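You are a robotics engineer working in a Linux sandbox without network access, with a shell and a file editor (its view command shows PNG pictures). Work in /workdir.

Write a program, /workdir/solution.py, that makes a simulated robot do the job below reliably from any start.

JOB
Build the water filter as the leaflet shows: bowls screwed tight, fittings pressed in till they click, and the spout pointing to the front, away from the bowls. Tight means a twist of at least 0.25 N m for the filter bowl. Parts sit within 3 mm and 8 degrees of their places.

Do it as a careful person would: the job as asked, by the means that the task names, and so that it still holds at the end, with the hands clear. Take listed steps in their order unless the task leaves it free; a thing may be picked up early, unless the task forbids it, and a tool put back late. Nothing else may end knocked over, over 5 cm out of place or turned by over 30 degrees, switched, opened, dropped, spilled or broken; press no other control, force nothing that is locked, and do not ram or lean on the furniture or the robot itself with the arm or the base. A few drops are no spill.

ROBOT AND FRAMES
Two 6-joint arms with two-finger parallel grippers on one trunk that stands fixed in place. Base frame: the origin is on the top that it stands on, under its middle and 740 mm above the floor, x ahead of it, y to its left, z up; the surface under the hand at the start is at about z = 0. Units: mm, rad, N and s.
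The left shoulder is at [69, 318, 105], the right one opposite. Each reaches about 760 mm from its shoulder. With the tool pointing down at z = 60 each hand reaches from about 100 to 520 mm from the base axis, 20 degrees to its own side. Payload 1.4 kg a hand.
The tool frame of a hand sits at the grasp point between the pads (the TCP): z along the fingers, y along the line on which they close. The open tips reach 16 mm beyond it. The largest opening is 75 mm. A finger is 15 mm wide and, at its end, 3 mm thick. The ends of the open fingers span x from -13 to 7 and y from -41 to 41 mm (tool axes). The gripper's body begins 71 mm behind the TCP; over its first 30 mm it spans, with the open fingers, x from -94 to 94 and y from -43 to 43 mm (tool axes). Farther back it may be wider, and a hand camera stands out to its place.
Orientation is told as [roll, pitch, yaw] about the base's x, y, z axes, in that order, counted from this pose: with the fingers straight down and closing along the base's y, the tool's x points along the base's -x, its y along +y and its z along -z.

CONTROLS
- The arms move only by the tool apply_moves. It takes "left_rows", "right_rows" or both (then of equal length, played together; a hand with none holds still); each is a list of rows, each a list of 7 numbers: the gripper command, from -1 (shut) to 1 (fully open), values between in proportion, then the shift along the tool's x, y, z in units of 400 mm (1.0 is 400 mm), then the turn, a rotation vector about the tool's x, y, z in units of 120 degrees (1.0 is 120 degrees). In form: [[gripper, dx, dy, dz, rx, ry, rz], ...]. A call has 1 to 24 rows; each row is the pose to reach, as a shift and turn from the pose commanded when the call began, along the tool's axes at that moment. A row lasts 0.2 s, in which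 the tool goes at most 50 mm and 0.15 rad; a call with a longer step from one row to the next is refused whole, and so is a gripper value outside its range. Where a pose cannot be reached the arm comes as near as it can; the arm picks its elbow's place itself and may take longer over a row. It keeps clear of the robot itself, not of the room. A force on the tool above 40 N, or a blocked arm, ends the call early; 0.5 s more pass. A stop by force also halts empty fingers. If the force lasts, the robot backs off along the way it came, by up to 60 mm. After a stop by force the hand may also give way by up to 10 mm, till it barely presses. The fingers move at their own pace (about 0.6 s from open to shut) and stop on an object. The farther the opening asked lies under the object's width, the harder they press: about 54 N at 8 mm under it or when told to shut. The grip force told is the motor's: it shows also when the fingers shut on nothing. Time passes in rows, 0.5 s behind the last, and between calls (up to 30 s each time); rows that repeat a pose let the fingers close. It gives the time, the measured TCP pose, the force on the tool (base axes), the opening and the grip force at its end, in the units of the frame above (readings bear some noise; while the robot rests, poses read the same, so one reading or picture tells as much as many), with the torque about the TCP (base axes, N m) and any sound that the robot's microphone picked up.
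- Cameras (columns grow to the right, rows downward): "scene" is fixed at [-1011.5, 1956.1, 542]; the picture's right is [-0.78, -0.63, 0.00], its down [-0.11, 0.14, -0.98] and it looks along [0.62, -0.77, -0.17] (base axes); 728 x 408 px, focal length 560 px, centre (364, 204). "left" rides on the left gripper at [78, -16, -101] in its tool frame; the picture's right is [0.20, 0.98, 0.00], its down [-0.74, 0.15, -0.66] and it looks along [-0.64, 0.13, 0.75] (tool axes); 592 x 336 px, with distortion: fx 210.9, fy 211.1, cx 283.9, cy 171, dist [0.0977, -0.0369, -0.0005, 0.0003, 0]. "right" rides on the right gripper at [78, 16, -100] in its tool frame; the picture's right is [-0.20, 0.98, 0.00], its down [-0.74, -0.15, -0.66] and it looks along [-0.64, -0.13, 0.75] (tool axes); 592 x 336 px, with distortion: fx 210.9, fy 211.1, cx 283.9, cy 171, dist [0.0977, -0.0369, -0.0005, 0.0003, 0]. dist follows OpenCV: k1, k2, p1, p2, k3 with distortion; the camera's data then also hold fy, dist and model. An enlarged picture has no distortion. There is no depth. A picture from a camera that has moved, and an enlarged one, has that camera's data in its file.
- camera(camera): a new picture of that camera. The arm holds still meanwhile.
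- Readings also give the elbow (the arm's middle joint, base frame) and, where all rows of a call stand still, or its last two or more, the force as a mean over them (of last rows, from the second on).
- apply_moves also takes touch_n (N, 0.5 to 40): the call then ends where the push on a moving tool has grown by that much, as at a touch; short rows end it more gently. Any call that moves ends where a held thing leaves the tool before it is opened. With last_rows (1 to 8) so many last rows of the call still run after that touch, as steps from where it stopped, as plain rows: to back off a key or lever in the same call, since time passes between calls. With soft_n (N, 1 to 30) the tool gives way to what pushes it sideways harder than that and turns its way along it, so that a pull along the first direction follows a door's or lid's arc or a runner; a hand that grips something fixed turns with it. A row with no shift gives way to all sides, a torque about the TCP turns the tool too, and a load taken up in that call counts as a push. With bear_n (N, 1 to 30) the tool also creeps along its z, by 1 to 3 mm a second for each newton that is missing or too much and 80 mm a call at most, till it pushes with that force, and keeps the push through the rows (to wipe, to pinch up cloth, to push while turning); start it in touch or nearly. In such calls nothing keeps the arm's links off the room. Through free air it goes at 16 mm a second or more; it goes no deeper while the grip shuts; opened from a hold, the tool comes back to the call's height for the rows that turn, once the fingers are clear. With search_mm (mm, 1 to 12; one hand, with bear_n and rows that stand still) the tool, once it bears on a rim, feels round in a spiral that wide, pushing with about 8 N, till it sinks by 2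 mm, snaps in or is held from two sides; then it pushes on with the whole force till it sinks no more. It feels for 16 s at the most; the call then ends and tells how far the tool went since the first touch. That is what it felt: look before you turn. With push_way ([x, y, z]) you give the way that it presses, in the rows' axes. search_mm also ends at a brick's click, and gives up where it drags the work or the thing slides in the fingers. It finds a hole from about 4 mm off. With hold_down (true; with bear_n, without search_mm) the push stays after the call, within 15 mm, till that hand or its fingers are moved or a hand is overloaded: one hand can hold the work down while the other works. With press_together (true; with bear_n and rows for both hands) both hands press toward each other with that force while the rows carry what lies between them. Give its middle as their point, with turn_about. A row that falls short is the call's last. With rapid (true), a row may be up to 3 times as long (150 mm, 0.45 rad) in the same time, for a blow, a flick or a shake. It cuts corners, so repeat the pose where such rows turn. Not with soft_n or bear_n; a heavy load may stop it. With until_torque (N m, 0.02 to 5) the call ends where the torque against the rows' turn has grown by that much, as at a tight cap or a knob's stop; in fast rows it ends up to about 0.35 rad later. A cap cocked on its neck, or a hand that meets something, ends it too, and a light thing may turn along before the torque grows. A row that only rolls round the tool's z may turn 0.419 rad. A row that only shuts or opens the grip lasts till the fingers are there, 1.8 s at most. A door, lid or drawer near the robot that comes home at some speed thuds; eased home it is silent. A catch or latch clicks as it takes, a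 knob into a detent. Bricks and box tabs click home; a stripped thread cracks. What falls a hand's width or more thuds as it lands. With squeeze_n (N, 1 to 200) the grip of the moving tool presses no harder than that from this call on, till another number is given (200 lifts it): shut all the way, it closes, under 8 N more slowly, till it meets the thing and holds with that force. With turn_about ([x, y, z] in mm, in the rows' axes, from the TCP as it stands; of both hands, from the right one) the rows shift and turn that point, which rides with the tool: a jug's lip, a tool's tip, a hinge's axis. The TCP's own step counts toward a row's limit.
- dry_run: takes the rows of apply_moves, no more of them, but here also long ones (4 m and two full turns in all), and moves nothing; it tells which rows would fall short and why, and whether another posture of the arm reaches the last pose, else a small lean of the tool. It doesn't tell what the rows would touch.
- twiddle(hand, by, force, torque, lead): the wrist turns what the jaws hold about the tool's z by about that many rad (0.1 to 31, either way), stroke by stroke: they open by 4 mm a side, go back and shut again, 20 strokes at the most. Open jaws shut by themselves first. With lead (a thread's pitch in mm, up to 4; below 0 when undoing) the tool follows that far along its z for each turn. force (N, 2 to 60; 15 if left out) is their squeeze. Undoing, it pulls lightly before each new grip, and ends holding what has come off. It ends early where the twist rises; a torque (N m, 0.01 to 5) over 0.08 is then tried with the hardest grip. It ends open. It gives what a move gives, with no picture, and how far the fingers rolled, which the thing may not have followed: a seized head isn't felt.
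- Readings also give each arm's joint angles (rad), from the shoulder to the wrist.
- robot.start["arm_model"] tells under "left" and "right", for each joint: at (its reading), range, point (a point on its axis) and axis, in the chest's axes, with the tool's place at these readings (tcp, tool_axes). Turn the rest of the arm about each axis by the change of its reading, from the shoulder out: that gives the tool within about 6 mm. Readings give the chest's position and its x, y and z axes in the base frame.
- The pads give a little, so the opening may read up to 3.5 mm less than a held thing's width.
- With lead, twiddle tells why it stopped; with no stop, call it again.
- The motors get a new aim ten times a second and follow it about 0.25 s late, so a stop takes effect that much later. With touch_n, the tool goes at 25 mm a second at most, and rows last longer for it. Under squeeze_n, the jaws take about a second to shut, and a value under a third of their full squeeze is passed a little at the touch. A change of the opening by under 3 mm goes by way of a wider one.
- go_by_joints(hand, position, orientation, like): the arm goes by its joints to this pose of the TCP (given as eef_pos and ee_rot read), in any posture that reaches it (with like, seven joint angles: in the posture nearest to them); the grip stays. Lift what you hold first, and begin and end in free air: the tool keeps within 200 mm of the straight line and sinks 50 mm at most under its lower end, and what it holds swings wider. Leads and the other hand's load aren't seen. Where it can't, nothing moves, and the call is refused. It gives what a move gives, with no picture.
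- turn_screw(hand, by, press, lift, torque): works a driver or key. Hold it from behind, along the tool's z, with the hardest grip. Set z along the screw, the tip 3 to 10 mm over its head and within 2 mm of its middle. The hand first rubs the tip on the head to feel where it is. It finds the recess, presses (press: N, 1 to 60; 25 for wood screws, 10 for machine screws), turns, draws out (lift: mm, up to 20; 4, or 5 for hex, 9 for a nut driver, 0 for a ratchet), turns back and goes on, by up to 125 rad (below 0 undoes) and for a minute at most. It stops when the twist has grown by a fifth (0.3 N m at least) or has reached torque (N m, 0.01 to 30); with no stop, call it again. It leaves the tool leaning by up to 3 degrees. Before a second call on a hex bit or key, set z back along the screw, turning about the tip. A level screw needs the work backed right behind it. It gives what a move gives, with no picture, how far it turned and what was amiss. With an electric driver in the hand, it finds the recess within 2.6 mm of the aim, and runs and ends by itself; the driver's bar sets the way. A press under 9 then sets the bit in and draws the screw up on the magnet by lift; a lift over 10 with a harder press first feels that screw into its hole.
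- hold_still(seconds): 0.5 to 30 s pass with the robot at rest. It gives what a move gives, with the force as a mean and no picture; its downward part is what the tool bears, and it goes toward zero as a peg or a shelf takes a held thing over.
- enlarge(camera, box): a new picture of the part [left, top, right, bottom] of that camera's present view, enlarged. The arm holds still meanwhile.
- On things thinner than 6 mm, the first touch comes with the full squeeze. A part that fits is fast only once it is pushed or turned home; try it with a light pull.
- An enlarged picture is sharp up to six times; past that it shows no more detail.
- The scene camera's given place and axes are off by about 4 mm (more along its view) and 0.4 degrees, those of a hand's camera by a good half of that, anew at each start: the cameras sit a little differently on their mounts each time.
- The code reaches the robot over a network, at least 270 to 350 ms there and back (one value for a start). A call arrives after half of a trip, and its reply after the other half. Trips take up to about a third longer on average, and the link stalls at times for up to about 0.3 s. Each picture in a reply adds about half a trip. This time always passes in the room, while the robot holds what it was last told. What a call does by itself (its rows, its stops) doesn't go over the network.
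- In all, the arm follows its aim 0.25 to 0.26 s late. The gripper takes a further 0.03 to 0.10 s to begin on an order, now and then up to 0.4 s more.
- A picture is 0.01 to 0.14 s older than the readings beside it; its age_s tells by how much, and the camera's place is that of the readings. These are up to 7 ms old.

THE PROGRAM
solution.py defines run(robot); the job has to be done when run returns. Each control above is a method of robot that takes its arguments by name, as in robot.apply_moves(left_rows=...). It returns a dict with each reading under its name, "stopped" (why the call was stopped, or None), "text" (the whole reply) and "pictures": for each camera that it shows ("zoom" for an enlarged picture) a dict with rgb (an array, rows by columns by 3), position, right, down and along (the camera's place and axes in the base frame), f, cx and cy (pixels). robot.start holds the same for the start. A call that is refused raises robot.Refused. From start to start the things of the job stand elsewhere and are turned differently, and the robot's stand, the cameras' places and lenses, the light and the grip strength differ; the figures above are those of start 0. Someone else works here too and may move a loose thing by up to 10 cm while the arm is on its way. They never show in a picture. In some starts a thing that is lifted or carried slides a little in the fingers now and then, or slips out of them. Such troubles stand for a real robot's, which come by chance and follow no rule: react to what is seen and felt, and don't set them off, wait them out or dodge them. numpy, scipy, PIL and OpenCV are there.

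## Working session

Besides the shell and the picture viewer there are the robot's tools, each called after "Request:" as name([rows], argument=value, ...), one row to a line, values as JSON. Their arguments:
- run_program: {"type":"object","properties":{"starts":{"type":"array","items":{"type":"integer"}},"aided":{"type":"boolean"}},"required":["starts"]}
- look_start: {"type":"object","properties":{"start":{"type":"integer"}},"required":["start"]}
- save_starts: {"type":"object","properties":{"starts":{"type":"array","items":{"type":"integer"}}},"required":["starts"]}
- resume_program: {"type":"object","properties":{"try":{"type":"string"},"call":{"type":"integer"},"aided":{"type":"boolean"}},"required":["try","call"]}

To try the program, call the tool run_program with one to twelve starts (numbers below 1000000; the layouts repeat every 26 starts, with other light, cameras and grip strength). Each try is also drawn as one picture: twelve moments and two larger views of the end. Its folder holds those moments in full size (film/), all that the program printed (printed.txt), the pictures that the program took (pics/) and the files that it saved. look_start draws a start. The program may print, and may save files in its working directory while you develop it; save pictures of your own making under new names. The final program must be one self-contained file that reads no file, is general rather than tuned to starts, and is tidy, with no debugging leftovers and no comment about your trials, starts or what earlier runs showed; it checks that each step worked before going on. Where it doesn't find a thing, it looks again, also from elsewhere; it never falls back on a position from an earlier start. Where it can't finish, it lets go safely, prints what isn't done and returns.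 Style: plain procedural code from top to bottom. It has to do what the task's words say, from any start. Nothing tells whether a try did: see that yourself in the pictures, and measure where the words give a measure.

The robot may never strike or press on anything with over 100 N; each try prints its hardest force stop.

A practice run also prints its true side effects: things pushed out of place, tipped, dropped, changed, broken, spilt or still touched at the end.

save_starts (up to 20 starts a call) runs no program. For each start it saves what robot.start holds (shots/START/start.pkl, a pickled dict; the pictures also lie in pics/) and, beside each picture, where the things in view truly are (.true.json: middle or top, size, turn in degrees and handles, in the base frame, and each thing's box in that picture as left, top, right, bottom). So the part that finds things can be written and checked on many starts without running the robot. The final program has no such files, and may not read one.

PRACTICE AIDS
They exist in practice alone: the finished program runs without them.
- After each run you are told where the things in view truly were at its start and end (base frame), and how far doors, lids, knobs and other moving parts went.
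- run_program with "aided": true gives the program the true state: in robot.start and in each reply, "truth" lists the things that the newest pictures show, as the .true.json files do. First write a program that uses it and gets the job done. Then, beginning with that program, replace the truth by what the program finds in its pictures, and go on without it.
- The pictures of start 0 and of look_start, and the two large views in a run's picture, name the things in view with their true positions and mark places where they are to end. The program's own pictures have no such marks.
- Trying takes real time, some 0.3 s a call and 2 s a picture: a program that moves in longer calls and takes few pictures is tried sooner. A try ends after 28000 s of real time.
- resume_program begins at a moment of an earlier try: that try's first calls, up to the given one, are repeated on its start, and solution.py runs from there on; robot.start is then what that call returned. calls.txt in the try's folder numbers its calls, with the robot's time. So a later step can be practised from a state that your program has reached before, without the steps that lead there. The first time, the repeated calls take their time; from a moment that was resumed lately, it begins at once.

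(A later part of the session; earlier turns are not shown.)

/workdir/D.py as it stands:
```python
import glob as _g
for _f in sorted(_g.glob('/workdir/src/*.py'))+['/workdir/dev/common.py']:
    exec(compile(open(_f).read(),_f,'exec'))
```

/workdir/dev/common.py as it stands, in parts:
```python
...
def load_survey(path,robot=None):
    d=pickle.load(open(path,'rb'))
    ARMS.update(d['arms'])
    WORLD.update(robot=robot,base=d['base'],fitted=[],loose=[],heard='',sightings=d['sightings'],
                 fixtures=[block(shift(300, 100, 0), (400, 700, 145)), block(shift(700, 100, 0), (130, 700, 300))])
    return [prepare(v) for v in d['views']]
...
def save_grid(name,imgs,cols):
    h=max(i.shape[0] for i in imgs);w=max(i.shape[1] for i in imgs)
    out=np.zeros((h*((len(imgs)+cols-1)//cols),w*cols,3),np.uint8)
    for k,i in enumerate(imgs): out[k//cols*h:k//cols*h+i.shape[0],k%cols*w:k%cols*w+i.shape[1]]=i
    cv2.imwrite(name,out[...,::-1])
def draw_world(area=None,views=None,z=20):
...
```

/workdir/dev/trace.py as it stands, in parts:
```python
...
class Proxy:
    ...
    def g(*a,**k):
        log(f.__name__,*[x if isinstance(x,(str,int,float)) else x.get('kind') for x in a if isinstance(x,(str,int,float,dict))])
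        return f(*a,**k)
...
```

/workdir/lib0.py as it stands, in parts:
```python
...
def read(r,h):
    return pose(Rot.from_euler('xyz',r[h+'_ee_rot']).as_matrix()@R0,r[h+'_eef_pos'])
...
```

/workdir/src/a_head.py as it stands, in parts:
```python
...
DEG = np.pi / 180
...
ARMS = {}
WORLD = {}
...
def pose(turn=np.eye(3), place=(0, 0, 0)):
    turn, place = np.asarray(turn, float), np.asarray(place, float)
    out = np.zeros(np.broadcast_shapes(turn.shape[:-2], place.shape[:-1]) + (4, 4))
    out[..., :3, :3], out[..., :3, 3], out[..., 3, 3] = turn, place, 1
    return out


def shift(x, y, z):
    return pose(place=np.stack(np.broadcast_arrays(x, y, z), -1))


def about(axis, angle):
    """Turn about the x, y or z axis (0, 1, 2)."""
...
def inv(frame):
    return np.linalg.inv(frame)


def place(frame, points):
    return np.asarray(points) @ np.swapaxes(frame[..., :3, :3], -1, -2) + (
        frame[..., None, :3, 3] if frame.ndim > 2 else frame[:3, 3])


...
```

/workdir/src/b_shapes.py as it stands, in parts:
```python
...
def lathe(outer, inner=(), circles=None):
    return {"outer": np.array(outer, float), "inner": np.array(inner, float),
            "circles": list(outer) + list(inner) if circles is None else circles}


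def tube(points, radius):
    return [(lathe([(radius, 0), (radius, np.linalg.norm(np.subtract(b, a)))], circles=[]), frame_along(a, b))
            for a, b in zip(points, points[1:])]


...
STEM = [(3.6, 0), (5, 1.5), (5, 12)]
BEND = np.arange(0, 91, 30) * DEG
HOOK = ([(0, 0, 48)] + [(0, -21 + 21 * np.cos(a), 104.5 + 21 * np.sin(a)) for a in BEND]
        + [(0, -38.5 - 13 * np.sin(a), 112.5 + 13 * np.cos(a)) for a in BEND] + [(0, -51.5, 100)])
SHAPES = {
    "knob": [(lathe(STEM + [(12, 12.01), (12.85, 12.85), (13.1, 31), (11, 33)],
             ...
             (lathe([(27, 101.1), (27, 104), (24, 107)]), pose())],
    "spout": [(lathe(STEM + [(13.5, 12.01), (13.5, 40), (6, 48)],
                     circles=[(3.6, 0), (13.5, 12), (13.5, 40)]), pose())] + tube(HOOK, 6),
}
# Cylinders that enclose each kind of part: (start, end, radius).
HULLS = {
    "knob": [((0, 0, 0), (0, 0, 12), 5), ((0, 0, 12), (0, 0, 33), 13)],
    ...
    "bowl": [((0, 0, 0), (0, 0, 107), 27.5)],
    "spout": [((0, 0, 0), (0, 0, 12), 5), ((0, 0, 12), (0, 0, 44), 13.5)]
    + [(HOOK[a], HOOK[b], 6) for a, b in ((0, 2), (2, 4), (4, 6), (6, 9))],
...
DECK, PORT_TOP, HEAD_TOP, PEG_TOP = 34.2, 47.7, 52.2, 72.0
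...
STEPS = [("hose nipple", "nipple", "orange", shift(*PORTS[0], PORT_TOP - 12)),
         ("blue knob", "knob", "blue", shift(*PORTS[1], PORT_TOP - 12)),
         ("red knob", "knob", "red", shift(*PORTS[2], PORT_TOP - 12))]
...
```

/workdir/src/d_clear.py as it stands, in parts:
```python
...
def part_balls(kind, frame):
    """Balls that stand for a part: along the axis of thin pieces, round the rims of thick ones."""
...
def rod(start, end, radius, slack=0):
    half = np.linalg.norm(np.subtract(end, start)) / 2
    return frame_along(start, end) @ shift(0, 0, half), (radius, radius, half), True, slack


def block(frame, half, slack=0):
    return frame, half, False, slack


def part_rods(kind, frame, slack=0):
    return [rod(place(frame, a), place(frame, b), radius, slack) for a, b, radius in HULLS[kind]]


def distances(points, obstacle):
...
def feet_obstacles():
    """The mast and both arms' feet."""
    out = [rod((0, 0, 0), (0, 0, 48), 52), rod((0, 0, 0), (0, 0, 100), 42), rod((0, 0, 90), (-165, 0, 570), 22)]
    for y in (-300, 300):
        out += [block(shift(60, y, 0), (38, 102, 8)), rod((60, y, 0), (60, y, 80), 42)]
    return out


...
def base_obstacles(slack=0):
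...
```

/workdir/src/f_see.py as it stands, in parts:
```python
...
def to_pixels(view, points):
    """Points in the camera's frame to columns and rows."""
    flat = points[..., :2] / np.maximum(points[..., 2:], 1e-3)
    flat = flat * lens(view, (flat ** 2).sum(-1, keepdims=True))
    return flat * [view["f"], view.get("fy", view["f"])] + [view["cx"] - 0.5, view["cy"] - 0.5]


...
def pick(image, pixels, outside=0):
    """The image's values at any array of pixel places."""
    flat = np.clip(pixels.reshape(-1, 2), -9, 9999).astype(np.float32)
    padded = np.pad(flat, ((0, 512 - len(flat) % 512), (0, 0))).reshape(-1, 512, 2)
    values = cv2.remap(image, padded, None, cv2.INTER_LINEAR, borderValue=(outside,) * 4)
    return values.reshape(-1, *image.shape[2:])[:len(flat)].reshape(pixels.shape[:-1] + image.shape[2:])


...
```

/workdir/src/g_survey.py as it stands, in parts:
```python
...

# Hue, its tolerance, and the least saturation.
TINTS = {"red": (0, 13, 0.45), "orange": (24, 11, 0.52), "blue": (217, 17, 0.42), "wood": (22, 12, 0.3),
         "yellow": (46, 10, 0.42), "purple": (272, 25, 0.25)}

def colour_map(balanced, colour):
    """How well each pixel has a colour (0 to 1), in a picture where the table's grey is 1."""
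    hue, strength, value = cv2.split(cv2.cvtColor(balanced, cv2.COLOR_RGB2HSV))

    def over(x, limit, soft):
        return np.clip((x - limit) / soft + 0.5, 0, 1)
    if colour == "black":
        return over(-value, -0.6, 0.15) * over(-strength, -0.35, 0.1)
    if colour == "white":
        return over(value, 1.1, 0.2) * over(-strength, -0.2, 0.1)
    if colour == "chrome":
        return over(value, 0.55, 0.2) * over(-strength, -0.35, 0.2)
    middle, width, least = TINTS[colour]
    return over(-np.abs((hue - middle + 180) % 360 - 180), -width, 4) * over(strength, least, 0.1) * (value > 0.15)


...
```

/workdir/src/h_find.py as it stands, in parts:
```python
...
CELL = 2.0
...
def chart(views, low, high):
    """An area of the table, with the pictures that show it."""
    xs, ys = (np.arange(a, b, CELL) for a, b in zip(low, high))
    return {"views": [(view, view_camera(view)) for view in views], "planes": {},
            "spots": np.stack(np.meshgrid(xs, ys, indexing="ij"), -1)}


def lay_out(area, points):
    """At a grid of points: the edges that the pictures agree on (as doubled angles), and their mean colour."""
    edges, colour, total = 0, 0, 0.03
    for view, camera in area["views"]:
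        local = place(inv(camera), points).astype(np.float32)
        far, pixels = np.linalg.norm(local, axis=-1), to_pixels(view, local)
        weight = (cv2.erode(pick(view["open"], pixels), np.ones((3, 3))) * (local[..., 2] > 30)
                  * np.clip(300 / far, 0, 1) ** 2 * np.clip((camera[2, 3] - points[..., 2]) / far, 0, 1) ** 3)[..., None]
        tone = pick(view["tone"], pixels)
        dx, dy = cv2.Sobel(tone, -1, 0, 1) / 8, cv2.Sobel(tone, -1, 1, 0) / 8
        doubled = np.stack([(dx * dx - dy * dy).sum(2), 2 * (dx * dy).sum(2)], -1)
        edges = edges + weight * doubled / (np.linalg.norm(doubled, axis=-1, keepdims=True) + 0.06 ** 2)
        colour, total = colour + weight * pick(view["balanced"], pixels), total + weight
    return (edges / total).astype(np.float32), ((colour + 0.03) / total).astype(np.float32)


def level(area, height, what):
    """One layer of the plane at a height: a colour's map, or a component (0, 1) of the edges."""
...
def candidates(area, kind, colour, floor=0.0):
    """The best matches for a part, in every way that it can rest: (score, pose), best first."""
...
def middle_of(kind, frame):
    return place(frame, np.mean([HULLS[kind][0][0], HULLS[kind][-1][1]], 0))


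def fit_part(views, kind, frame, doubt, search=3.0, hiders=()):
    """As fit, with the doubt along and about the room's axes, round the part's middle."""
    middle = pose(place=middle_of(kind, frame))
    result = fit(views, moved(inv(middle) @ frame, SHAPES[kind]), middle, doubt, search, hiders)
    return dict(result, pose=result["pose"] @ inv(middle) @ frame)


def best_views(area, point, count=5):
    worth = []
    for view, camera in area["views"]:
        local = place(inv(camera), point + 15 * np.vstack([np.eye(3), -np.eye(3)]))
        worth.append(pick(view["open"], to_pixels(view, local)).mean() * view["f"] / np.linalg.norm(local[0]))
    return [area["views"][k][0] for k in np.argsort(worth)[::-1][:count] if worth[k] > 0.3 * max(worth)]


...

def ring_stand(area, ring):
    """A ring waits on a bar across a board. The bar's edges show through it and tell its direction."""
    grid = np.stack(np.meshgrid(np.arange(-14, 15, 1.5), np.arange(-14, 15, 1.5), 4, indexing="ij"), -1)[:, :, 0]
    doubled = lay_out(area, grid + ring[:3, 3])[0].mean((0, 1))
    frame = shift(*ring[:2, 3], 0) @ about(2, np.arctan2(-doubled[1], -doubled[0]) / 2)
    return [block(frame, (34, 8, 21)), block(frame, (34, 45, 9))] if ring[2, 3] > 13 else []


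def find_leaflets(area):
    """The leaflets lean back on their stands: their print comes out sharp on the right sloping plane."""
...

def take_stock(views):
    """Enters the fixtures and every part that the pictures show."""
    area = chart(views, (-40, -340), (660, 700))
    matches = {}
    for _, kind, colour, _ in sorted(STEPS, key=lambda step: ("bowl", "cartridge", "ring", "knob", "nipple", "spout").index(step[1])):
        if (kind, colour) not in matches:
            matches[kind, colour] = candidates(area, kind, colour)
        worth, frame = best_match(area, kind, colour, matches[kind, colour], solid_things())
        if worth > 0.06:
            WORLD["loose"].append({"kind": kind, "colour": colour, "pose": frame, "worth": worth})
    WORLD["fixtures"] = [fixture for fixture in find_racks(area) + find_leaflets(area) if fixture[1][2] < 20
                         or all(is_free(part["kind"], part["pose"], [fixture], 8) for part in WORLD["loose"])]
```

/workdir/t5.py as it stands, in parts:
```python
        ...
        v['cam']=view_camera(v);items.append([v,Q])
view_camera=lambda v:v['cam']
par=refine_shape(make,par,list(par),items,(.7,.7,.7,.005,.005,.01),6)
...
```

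View /workdir/tmp/g.png

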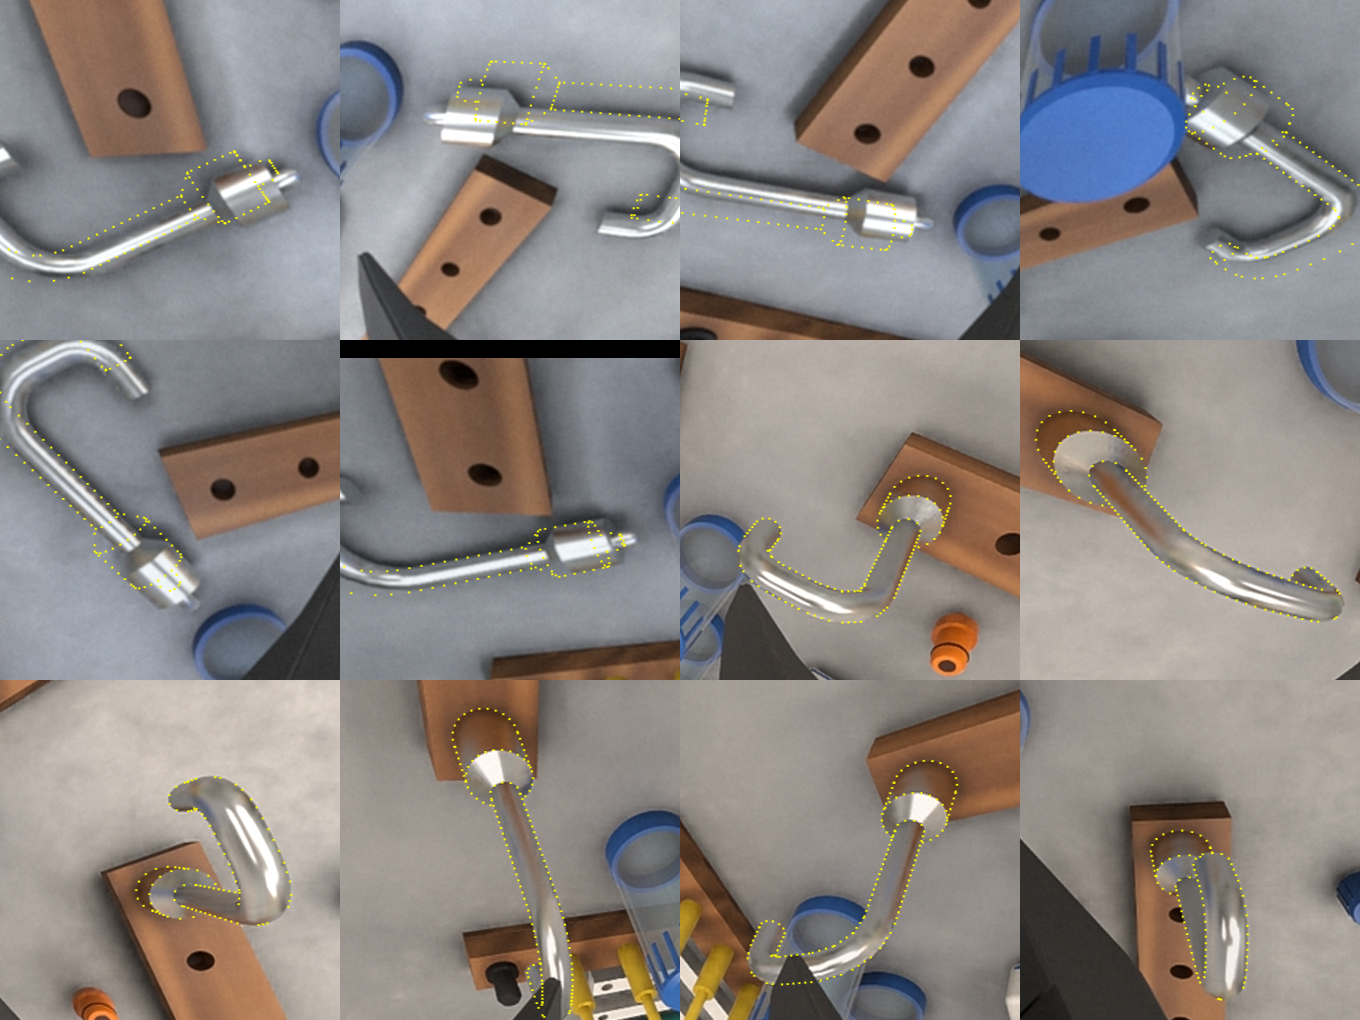

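```bash
cd /workdir && sed -i "s/^view_camera=lambda v:v\['cam'\]/import D;D.view_camera=view_camera=lambda v:v['cam']/; s/        print('%.2f'%q\['score'\].*/        pass/" t5.py && python3 t5.py
```

```text
0.553 {'rb': 13.5, 'z1': 37.15, 'z2': 45.49, 'rt': 6.06, 'b1': 21.34, 'b2': 12.98, 'top': 124.9, 'ny': 51.41, 'nz': 98.54}
0.611 {'rb': 13.6, 'z1': 36.66, 'z2': 44.96, 'rt': 6.02, 'b1': 21.56, 'b2': 12.78, 'top': 124.85, 'ny': 51.3, 'nz': 98.25}
0.633 {'rb': 13.64, 'z1': 36.51, 'z2': 44.69, 'rt': 6.0, 'b1': 21.73, 'b2': 12.72, 'top': 124.88, 'ny': 51.25, 'nz': 98.07}
0.631 {'rb': 13.64, 'z1': 36.46, 'z2': 44.53, 'rt': 5.99, 'b1': 21.82, 'b2': 12.72, 'top': 124.92, 'ny': 51.22, 'nz': 97.94}
0.639 {'rb': 13.65, 'z1': 36.44, 'z2': 44.45, 'rt': 5.99, 'b1': 21.88, 'b2': 12.72, 'top': 124.96, 'ny': 51.19, 'nz': 97.83}
0.635 {'rb': 13.65, 'z1': 36.41, 'z2': 44.4, 'rt': 5.98, 'b1': 21.91, 'b2': 12.73, 'top': 125.0, 'ny': 51.18, 'nz': 97.77}
  sd [0.05, 0.16, 0.2, 0.03, 0.37, 0.42, 0.19, 0.14, 0.24]
```

View /workdir/tmp/g.png

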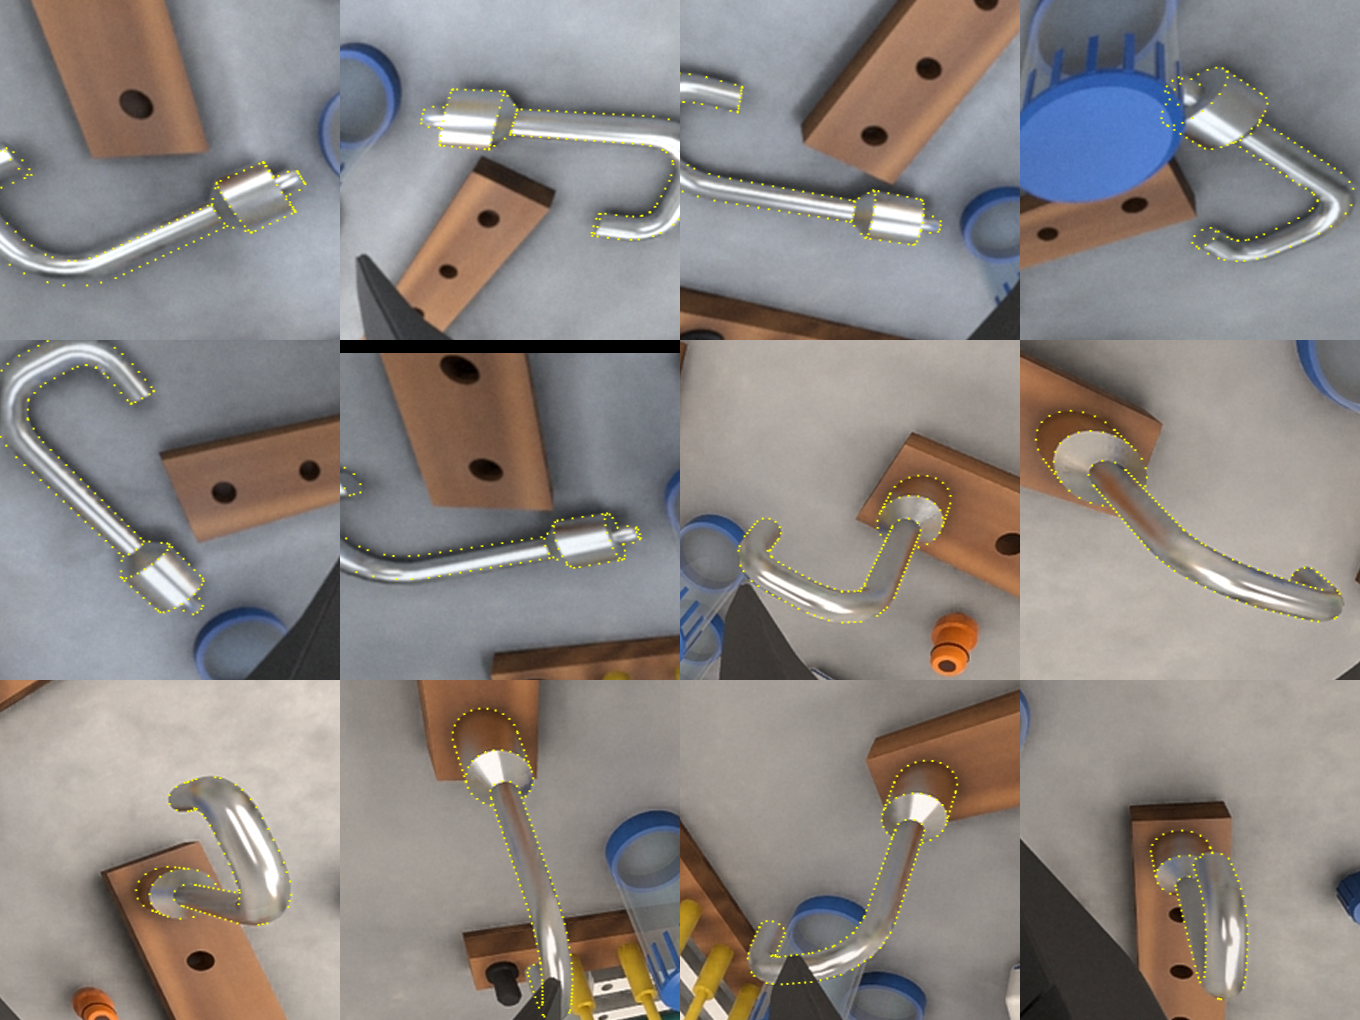

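```bash
cd /workdir && python3 - <<'EOF'
import re
p='src/b_shapes.py';s=open(p).read()
a=s.index('HOOK = ');b=s.index('SHAPES = {')
s=s[:a]+'''HOOK = ([(0, 0, 44.5)] + [(0, -22 + 22 * np.cos(a), 103 + 22 * np.sin(a)) for a in BEND]
        + [(0, -38.4 - 12.8 * np.sin(a), 112.2 + 12.8 * np.cos(a)) for a in BEND] + [(0, -51.2, 98)])
'''+s[b:]
a=s.index('    "spout": [(lathe(STEM');b=s.index('}\n# Cylinders')
s=s[:a]+'''    "spout": [(lathe(STEM + [(13.6, 12.01), (13.6, 36.5), (6, 44.5)], circles=[(13.6, 12), (13.6, 36.5), (6, 44.5)]), pose()),
              (lathe([(6, 0), (6, 0.1)], circles=[(6, 0)]), shift(*HOOK[-1]))] + tube(HOOK, 6),
'''+s[b:]
s=s.replace('((0, 0, 12), (0, 0, 44), 13.5)]','((0, 0, 12), (0, 0, 41), 13.6)]')
open(p,'w').write(s)

p='src/h_find.py';s=open(p).read()
s=s.replace('''def lay_out(area, points):
    """At a grid of points: the edges that the pictures agree on (as doubled angles), and their mean colour."""
    edges, colour, total = 0, 0, 0.03
    for view, camera in area["views"]:
        local = place(inv(camera), points).astype(np.float32)
        far, pixels = np.linalg.norm(local, axis=-1), to_pixels(view, local)
        weight = (cv2.erode(pick(view["open"], pixels), np.ones((3, 3))) * (local[..., 2] > 30)
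                  * np.clip(300 / far, 0, 1) ** 2 * np.clip((camera[2, 3] - points[..., 2]) / far, 0, 1) ** 3)[..., None]
        tone = pick(view["tone"], pixels)
''','''def sights(area, points):
    """For each picture: where a grid of points lies in it, and how much it counts there."""
    for view, camera in area["views"]:
        local = place(inv(camera), points).astype(np.float32)
        far, pixels = np.linalg.norm(local, axis=-1), to_pixels(view, local)
        weight = (cv2.erode(pick(view["open"], pixels), np.ones((3, 3))) * (local[..., 2] > 30)
                  * np.clip(300 / far, 0, 1) ** 2 * np.clip((camera[2, 3] - points[..., 2]) / far, 0, 1) ** 3)
        yield view, pixels, weight[..., None]


def vote(area, height, colour):
    """The share of the pictures that show a colour at each spot of a plane."""
    votes, total = 0, 0.03
    for view, pixels, weight in sights(area, np.insert(area["spots"], 2, height, axis=-1)):
        votes = votes + weight[..., 0] * pick(colour_map(view["balanced"], colour), pixels)
        total = total + weight[..., 0]
    return votes / total


def lay_out(area, points):
    """At a grid of points: the edges that the pictures agree on (as doubled angles), and their mean colour."""
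    edges, colour, total = 0, 0, 0.03
    for view, pixels, weight in sights(area, points):
        tone = pick(view["tone"], pixels)
''')
open(p,'w').write(s)
EOF
cat > t6.py <<'EOF'
from D import *
imgs=[]
for k in sys.argv[1:]:
    views=load_survey(f'tmp/start{k}/survey.pkl')
    area=chart(views,(-40,-340),(660,700))
    w=vote(area,13,'wood');y=np.minimum(vote(area,26,'yellow'),vote(area,59,'yellow'));p=np.minimum(vote(area,33,'purple'),vote(area,85,'purple'))
    e=np.hypot(level(area,6.5,0),level(area,6.5,1))
    imgs.append((np.clip(np.dstack([w,y*1.5,p*1.5]),0,1)*255).astype(np.uint8)[::-1,::-1])
    imgs.append((np.clip(np.dstack([e*1.5,(e>.3)*1.,w>.55]),0,1)*255).astype(np.uint8)[::-1,::-1])
save_grid('tmp/g.png',imgs,2)
EOF
python3 t6.py 9 25 0
```

```text
(no output)
```

View /workdir/tmp/g.png

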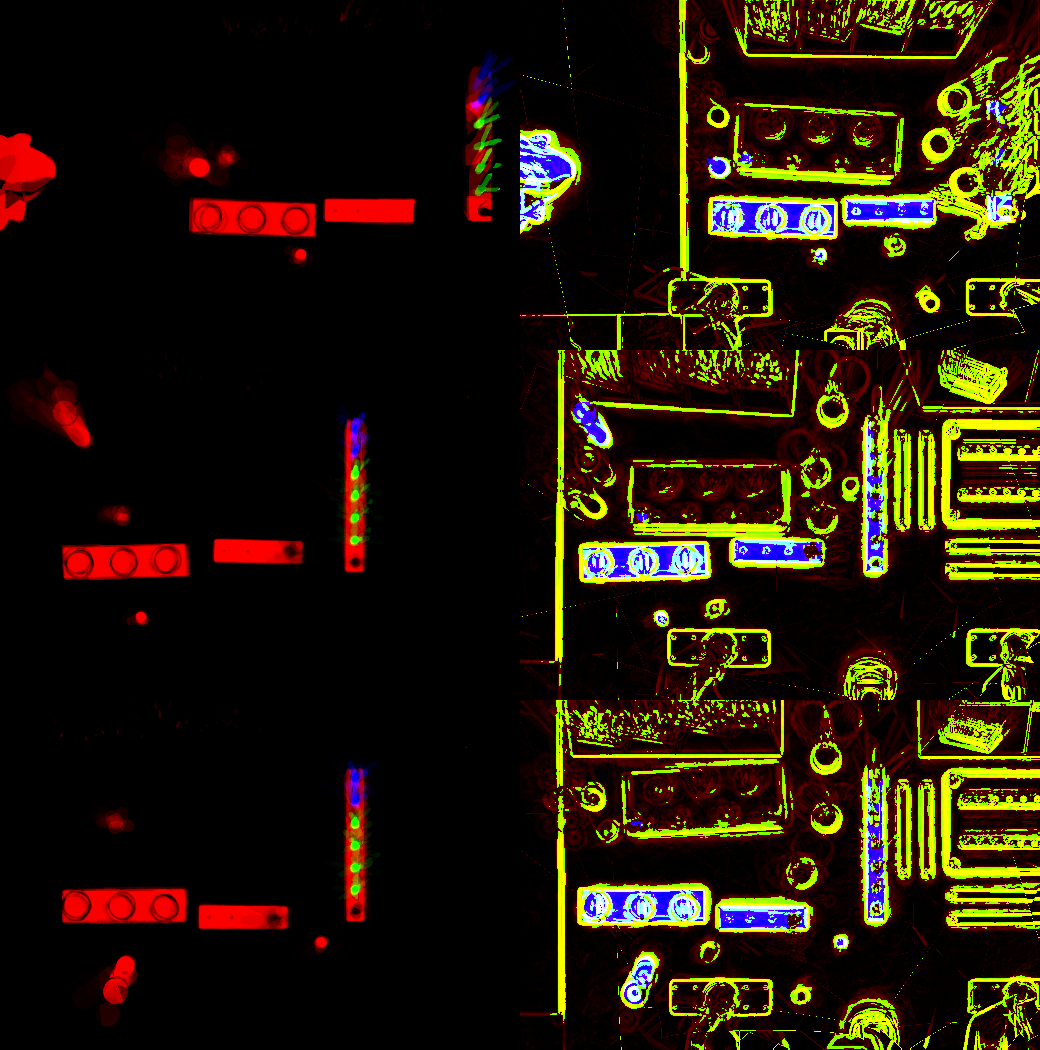

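```bash
cd /workdir && python3 - <<'EOF'
p='src/f_see.py';s=open(p).read()
s=s.replace('''# Hue, its tolerance, and the least saturation.
TINTS = {"red": (0, 13, 0.45), "orange": (24, 11, 0.52), "blue": (217, 17, 0.42), "wood": (22, 12, 0.3),
         "yellow": (46, 10, 0.42), "purple": (272, 25, 0.25)}''','''# Hue, its tolerance, and the least and greatest saturation.
TINTS = {"red": (0, 13, 0.45, 2), "orange": (24, 11, 0.52, 2), "blue": (217, 17, 0.42, 2),
         "wood": (22, 12, 0.3, 0.7), "yellow": (46, 10, 0.42, 2), "purple": (272, 25, 0.25, 2)}''')
s=s.replace('''    middle, width, least = TINTS[colour]
    return over(-np.abs((hue - middle + 180) % 360 - 180), -width, 4) * over(strength, least, 0.1) * (value > 0.15)''','''    middle, width, least, most = TINTS[colour]
    return (over(-np.abs((hue - middle + 180) % 360 - 180), -width, 4) * over(strength, least, 0.1)
            * over(-strength, -most, 0.1) * (value > 0.15))''')
open(p,'w').write(s)

p='src/h_find.py';s=open(p).read()
a=s.index('def best_views');
s=s[:a]+'''def best_fit(views, kind, guesses, doubt, search, hiders=()):
    """Fits a part from one guess after another, till one fits well. Gives the best result."""
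    best = None
    for frame in guesses:
        for reach in (search, 1.4):
            result = fit_part(views, kind, frame, doubt, reach, hiders)
            frame = result["pose"]
        if best is None or result["score"] > best["score"] + 0.04:
            best = result
        if best["score"] > 0.62:
            break
    return best


def best_views(area, point, count=5):
    worth = []
    for view, camera in area["views"]:
        local = place(inv(camera), point + 15 * np.vstack([np.eye(3), -np.eye(3)]))
        worth.append(pick(view["open"], to_pixels(view, local)).mean() * view["f"] / np.linalg.norm(local[0]))
    return [area["views"][k][0] for k in np.argsort(worth)[::-1][:count] if worth[k] > 0.3 * max(worth)]


def is_free(kind, frame, others, slack):
    """Whether a part at this pose would leave the other things their room."""
    balls = part_balls(kind, frame)
    return all((distances(balls[:, :3], obstacle) - balls[:, 3]).min() > -slack for obstacle in others)


def solid_things(skip=None):
    """The base and what is on it, the loose parts, and the robot's feet."""
    return feet_obstacles() + base_obstacles() + [piece for part in WORLD["loose"] if part is not skip
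                                                  for piece in part_rods(part["kind"], part["pose"])]


def best_match(area, kind, matches):
    """Of the matches that stand free, the one whose outline fits best: (worth, pose). A match counts less
    where a close look has failed before."""
    best, things = (0.0, None), solid_things()
    rings = [rod(part["pose"][:3, 3] - [0, 0, 30], part["pose"][:3, 3] + [0, 0, 10], 34)
             for part in WORLD["loose"] if part["kind"] == "ring"]
    free = (match for match in matches if is_free(kind, match[1], things + rings, 5))
    for score, frame in itertools.islice(free, 10):
        middle = middle_of(kind, frame)
        score *= 0.6 ** sum(np.linalg.norm(middle - spot) < 15 for spot in WORLD["doubted"])
        if score > 1.4 * best[0]:
            views = best_views(area, middle, 4)
            frame = fit_part(views, kind, frame, (4, 4, 2, 0.02, 0.02, 0.15))["pose"]
            singly = [fit_part([view], kind, frame, (3, 3, 1, 0.01, 0.01, 0.02), 2.5, things) for view in views]
            share = sum(one["score"] * one["count"] for one in singly) / (sum(one["count"] for one in singly) + 20)
            best = max(best, (score * share ** 1.5 * (1 if frame[2, 2] > 0.9 else 0.9), frame), key=lambda match: match[0])
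    return best


def find_racks(area):
    """Wooden boards and the pegs that stand in them, as blocks. The rings' board is left to ring_stand."""
    blocks, away = [], np.ones(area["spots"].shape[:2], bool)
    for part in WORLD["loose"]:
        if part["kind"] == "ring":
            away &= np.linalg.norm(area["spots"] - part["pose"][:2, 3], axis=-1) > 58
    for colour, heights, top, share, least in (("wood", (13,), 19, 0.55, 400), ("yellow", (26, 59), 96, 0.3, 8),
                                               ("purple", (33, 85), 117, 0.25, 8)):
        mask = away & (np.min([vote(area, height, colour) for height in heights], 0) > share)
        count, labels = cv2.connectedComponents(ndimage.binary_opening(mask, np.ones((3, 3))).astype(np.uint8))
        for spots in (area["spots"][labels == k] for k in range(1, count)):
            if len(spots) >= least:
                (x, y), size, angle = cv2.minAreaRect(spots.astype(np.float32))
                half = (max(size[0] / 2, 9), max(size[1] / 2, 9), top)
                blocks.append(block(shift(x, y, 0) @ about(2, angle * DEG), half))
    return [fixture for fixture in blocks if fixture[1][2] < 20
            or all(is_free(part["kind"], part["pose"], [fixture], 8) for part in WORLD["loose"])]


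'''+s[s.index('def ring_stand'):s.index('def take_stock')]+'''def find_clutter(area):
    """The spots of the table that show something other than a part, or that weren't seen."""
    edges = np.hypot(level(area, 6, 0), level(area, 6, 1))
    busy = ndimage.binary_opening((edges > 0.35) | (vote(area, 0, "chrome") < 0.3), np.ones((2, 2)))
    spots = np.insert(area["spots"][busy], 2, 5, axis=-1)
    for part in WORLD["loose"]:
        for piece in part_rods(part["kind"], part["pose"]):
            spots = spots[distances(spots, piece) > 25]
    return spots[::5, :2]


def missing_parts():
    """Kind and colour of each part that is still to be fitted and whose place isn't known, large ones first."""
    wanted = [step[1:3] for step in STEPS[len(WORLD["fitted"]):]]
    for part in WORLD["loose"] + [arm["held"] for arm in ARMS.values() if arm["held"]]:
        wanted.remove((part["kind"], part["colour"]))
    return sorted(wanted, key=lambda want: ("bowl", "cartridge", "ring", "knob", "nipple", "spout").index(want[0]))


def find_parts(area, least, on_deck=False):
    """Enters the missing parts that an area shows, on the table and, if asked, on the base's deck."""
    matches = {}
    for kind, colour in missing_parts():
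        if (kind, colour) not in matches:
            found = candidates(area, kind, colour)
            for match in candidates(area, kind, colour, DECK) if on_deck else ():
                if (np.abs(place(inv(WORLD["base"]), middle_of(kind, match[1]))[:2]) < (155, 60)).all():
                    found.append(match)
            matches[kind, colour] = sorted(found, key=lambda match: -match[0])
        worth, frame = best_match(area, kind, matches[kind, colour])
        if worth > least:
            WORLD["loose"].append({"kind": kind, "colour": colour, "pose": frame, "worth": worth})
            WORLD["fixtures"] += ring_stand(area, frame) if kind == "ring" else []


def take_stock(views):
    """Enters every missing part that pictures of the whole table show; the first time, the fixtures too."""
    area, first = chart(views, (-40, -340), (660, 700)), WORLD["clutter"] is None
    if first:
        WORLD["fixtures"] = []
    find_parts(area, 0.04, not first)
    if first:
        WORLD["fixtures"] += find_racks(area) + find_leaflets(area)
        WORLD["clutter"] = find_clutter(area)


'''
s=s.replace('''if ring[2, 3] > 13 else []''','''if 13 < ring[2, 3] < 27 else []''')
open(p,'w').write(s)

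p='dev/common.py';s=open(p).read()
s=s.replace("heard='',sightings","heard='',doubted=[],clutter=None,sightings").replace("    ARMS.update(d['arms'])\n    WORLD.update(robot","    ARMS.update(d['arms'])\n    for a in ARMS.values(): a['held']=None\n    WORLD.update(robot")
open(p,'w').write(s)
EOF
cat > t2.py <<'EOF'
from D import *
import D
imgs=[]
for k in sys.argv[1:]:
    views=load_survey(f'tmp/start{k}/survey.pkl');t=time.time()
    take_stock(views)
    print(k,'%.0fs'%(time.time()-t),*['%s%.2f/%d'%(p['kind'][:2],p['worth'],np.arccos(p['pose'][2,2])/DEG) for p in WORLD['loose']],end=' | ')
    keep=WORLD['loose'];area=chart(views,(-40,-340),(660,700))
    for kind,colour in (('spout','chrome'),):
        print('next',kind,'%.2f'%best_match(area,kind,candidates(area,kind,colour))[0])
    pickle.dump(dict(loose=WORLD['loose'],fixtures=WORLD['fixtures'],base=WORLD['base'],arms=ARMS,clutter=WORLD['clutter']),open(f'tmp/stock{k}.pkl','wb'))
    img=draw_world(area);x1,y1=area['spots'][-1,-1]
    for x,y in WORLD['clutter']: cv2.circle(img,(int((y1-y)*1.7/CELL),int((x1-x)*1.7/CELL)),0,(0,255,255))
    cv2.imwrite(f'tmp/world{k}.png',img[...,::-1])
EOF
python3 t2.py 3 9 12 14 1 > tmp/a.txt & python3 t2.py 25 0 2 4 22 > tmp/b.txt; wait; cat tmp/a.txt tmp/b.txt
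python3 -c "
import cv2,numpy as np
a=[cv2.resize(cv2.imread(f'tmp/world{k}.png'),None,fx=.72,fy=.72,interpolation=cv2.INTER_AREA) for k in (9,12,25,22)]
cv2.imwrite('tmp/g.png',np.vstack([np.hstack(a[:2]),np.hstack(a[2:])]))"
```

```text
3 26s bo0.35/0 bo0.32/0 bo0.32/0 ca0.37/0 ca0.40/0 ca0.46/0 ri0.61/0 ri0.57/0 ri0.41/0 kn0.34/0 kn0.38/0 ni0.23/0 sp0.07/96 | next spout 0.04
9 23s bo0.37/0 bo0.37/0 bo0.36/0 ca0.37/0 ca0.41/0 ca0.51/0 ri0.54/0 ri0.53/0 ri0.53/0 kn0.33/0 kn0.33/0 ni0.27/0 sp0.10/95 | next spout 0.04
12 26s bo0.30/0 bo0.29/0 bo0.27/0 ca0.30/0 ca0.30/0 ca0.37/0 ri0.44/0 ri0.41/0 ri0.34/0 kn0.31/0 kn0.29/0 ni0.10/0 sp0.07/95 | next spout 0.06
14 25s bo0.35/0 bo0.30/0 bo0.26/0 ca0.36/0 ca0.43/0 ca0.36/0 ri0.52/0 ri0.51/0 ri0.43/0 kn0.28/179 kn0.36/0 ni0.28/0 sp0.17/1 | next spout 0.06
1 24s bo0.34/0 bo0.32/0 bo0.29/0 ca0.40/0 ca0.42/0 ca0.30/0 ri0.51/0 ri0.51/0 ri0.49/0 kn0.30/0 kn0.38/0 ni0.19/0 sp0.14/0 | next spout 0.04
25 27s bo0.31/0 bo0.30/0 bo0.27/0 ca0.20/0 ca0.27/0 ca0.27/0 ri0.33/0 ri0.32/0 ri0.31/0 kn0.22/0 kn0.20/0 ni0.13/0 sp0.15/0 | next spout 0.04
0 23s bo0.34/0 bo0.33/0 bo0.31/0 ca0.30/0 ca0.27/0 ca0.49/0 ri0.43/0 ri0.40/0 ri0.33/0 kn0.30/0 kn0.36/0 ni0.22/0 sp0.14/0 | next spout 0.04
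2 24s bo0.42/0 bo0.34/0 bo0.28/0 ca0.27/0 ca0.24/0 ca0.36/0 ri0.43/0 ri0.36/0 ri0.33/0 kn0.31/0 kn0.35/0 ni0.16/0 sp0.12/0 | next spout 0.04
4 25s bo0.35/0 bo0.32/0 bo0.32/0 ca0.33/0 ca0.45/0 ca0.46/0 ri0.58/0 ri0.49/0 ri0.47/0 kn0.34/0 kn0.39/0 ni0.25/0 sp0.15/0 | next spout 0.04
22 24s bo0.38/0 bo0.35/0 bo0.35/0 ca0.40/0 ca0.38/0 ca0.50/0 ri0.58/0 ri0.59/0 ri0.56/0 kn0.40/0 kn0.08/0 ni0.26/0 sp0.18/0 | next spout 0.03
```

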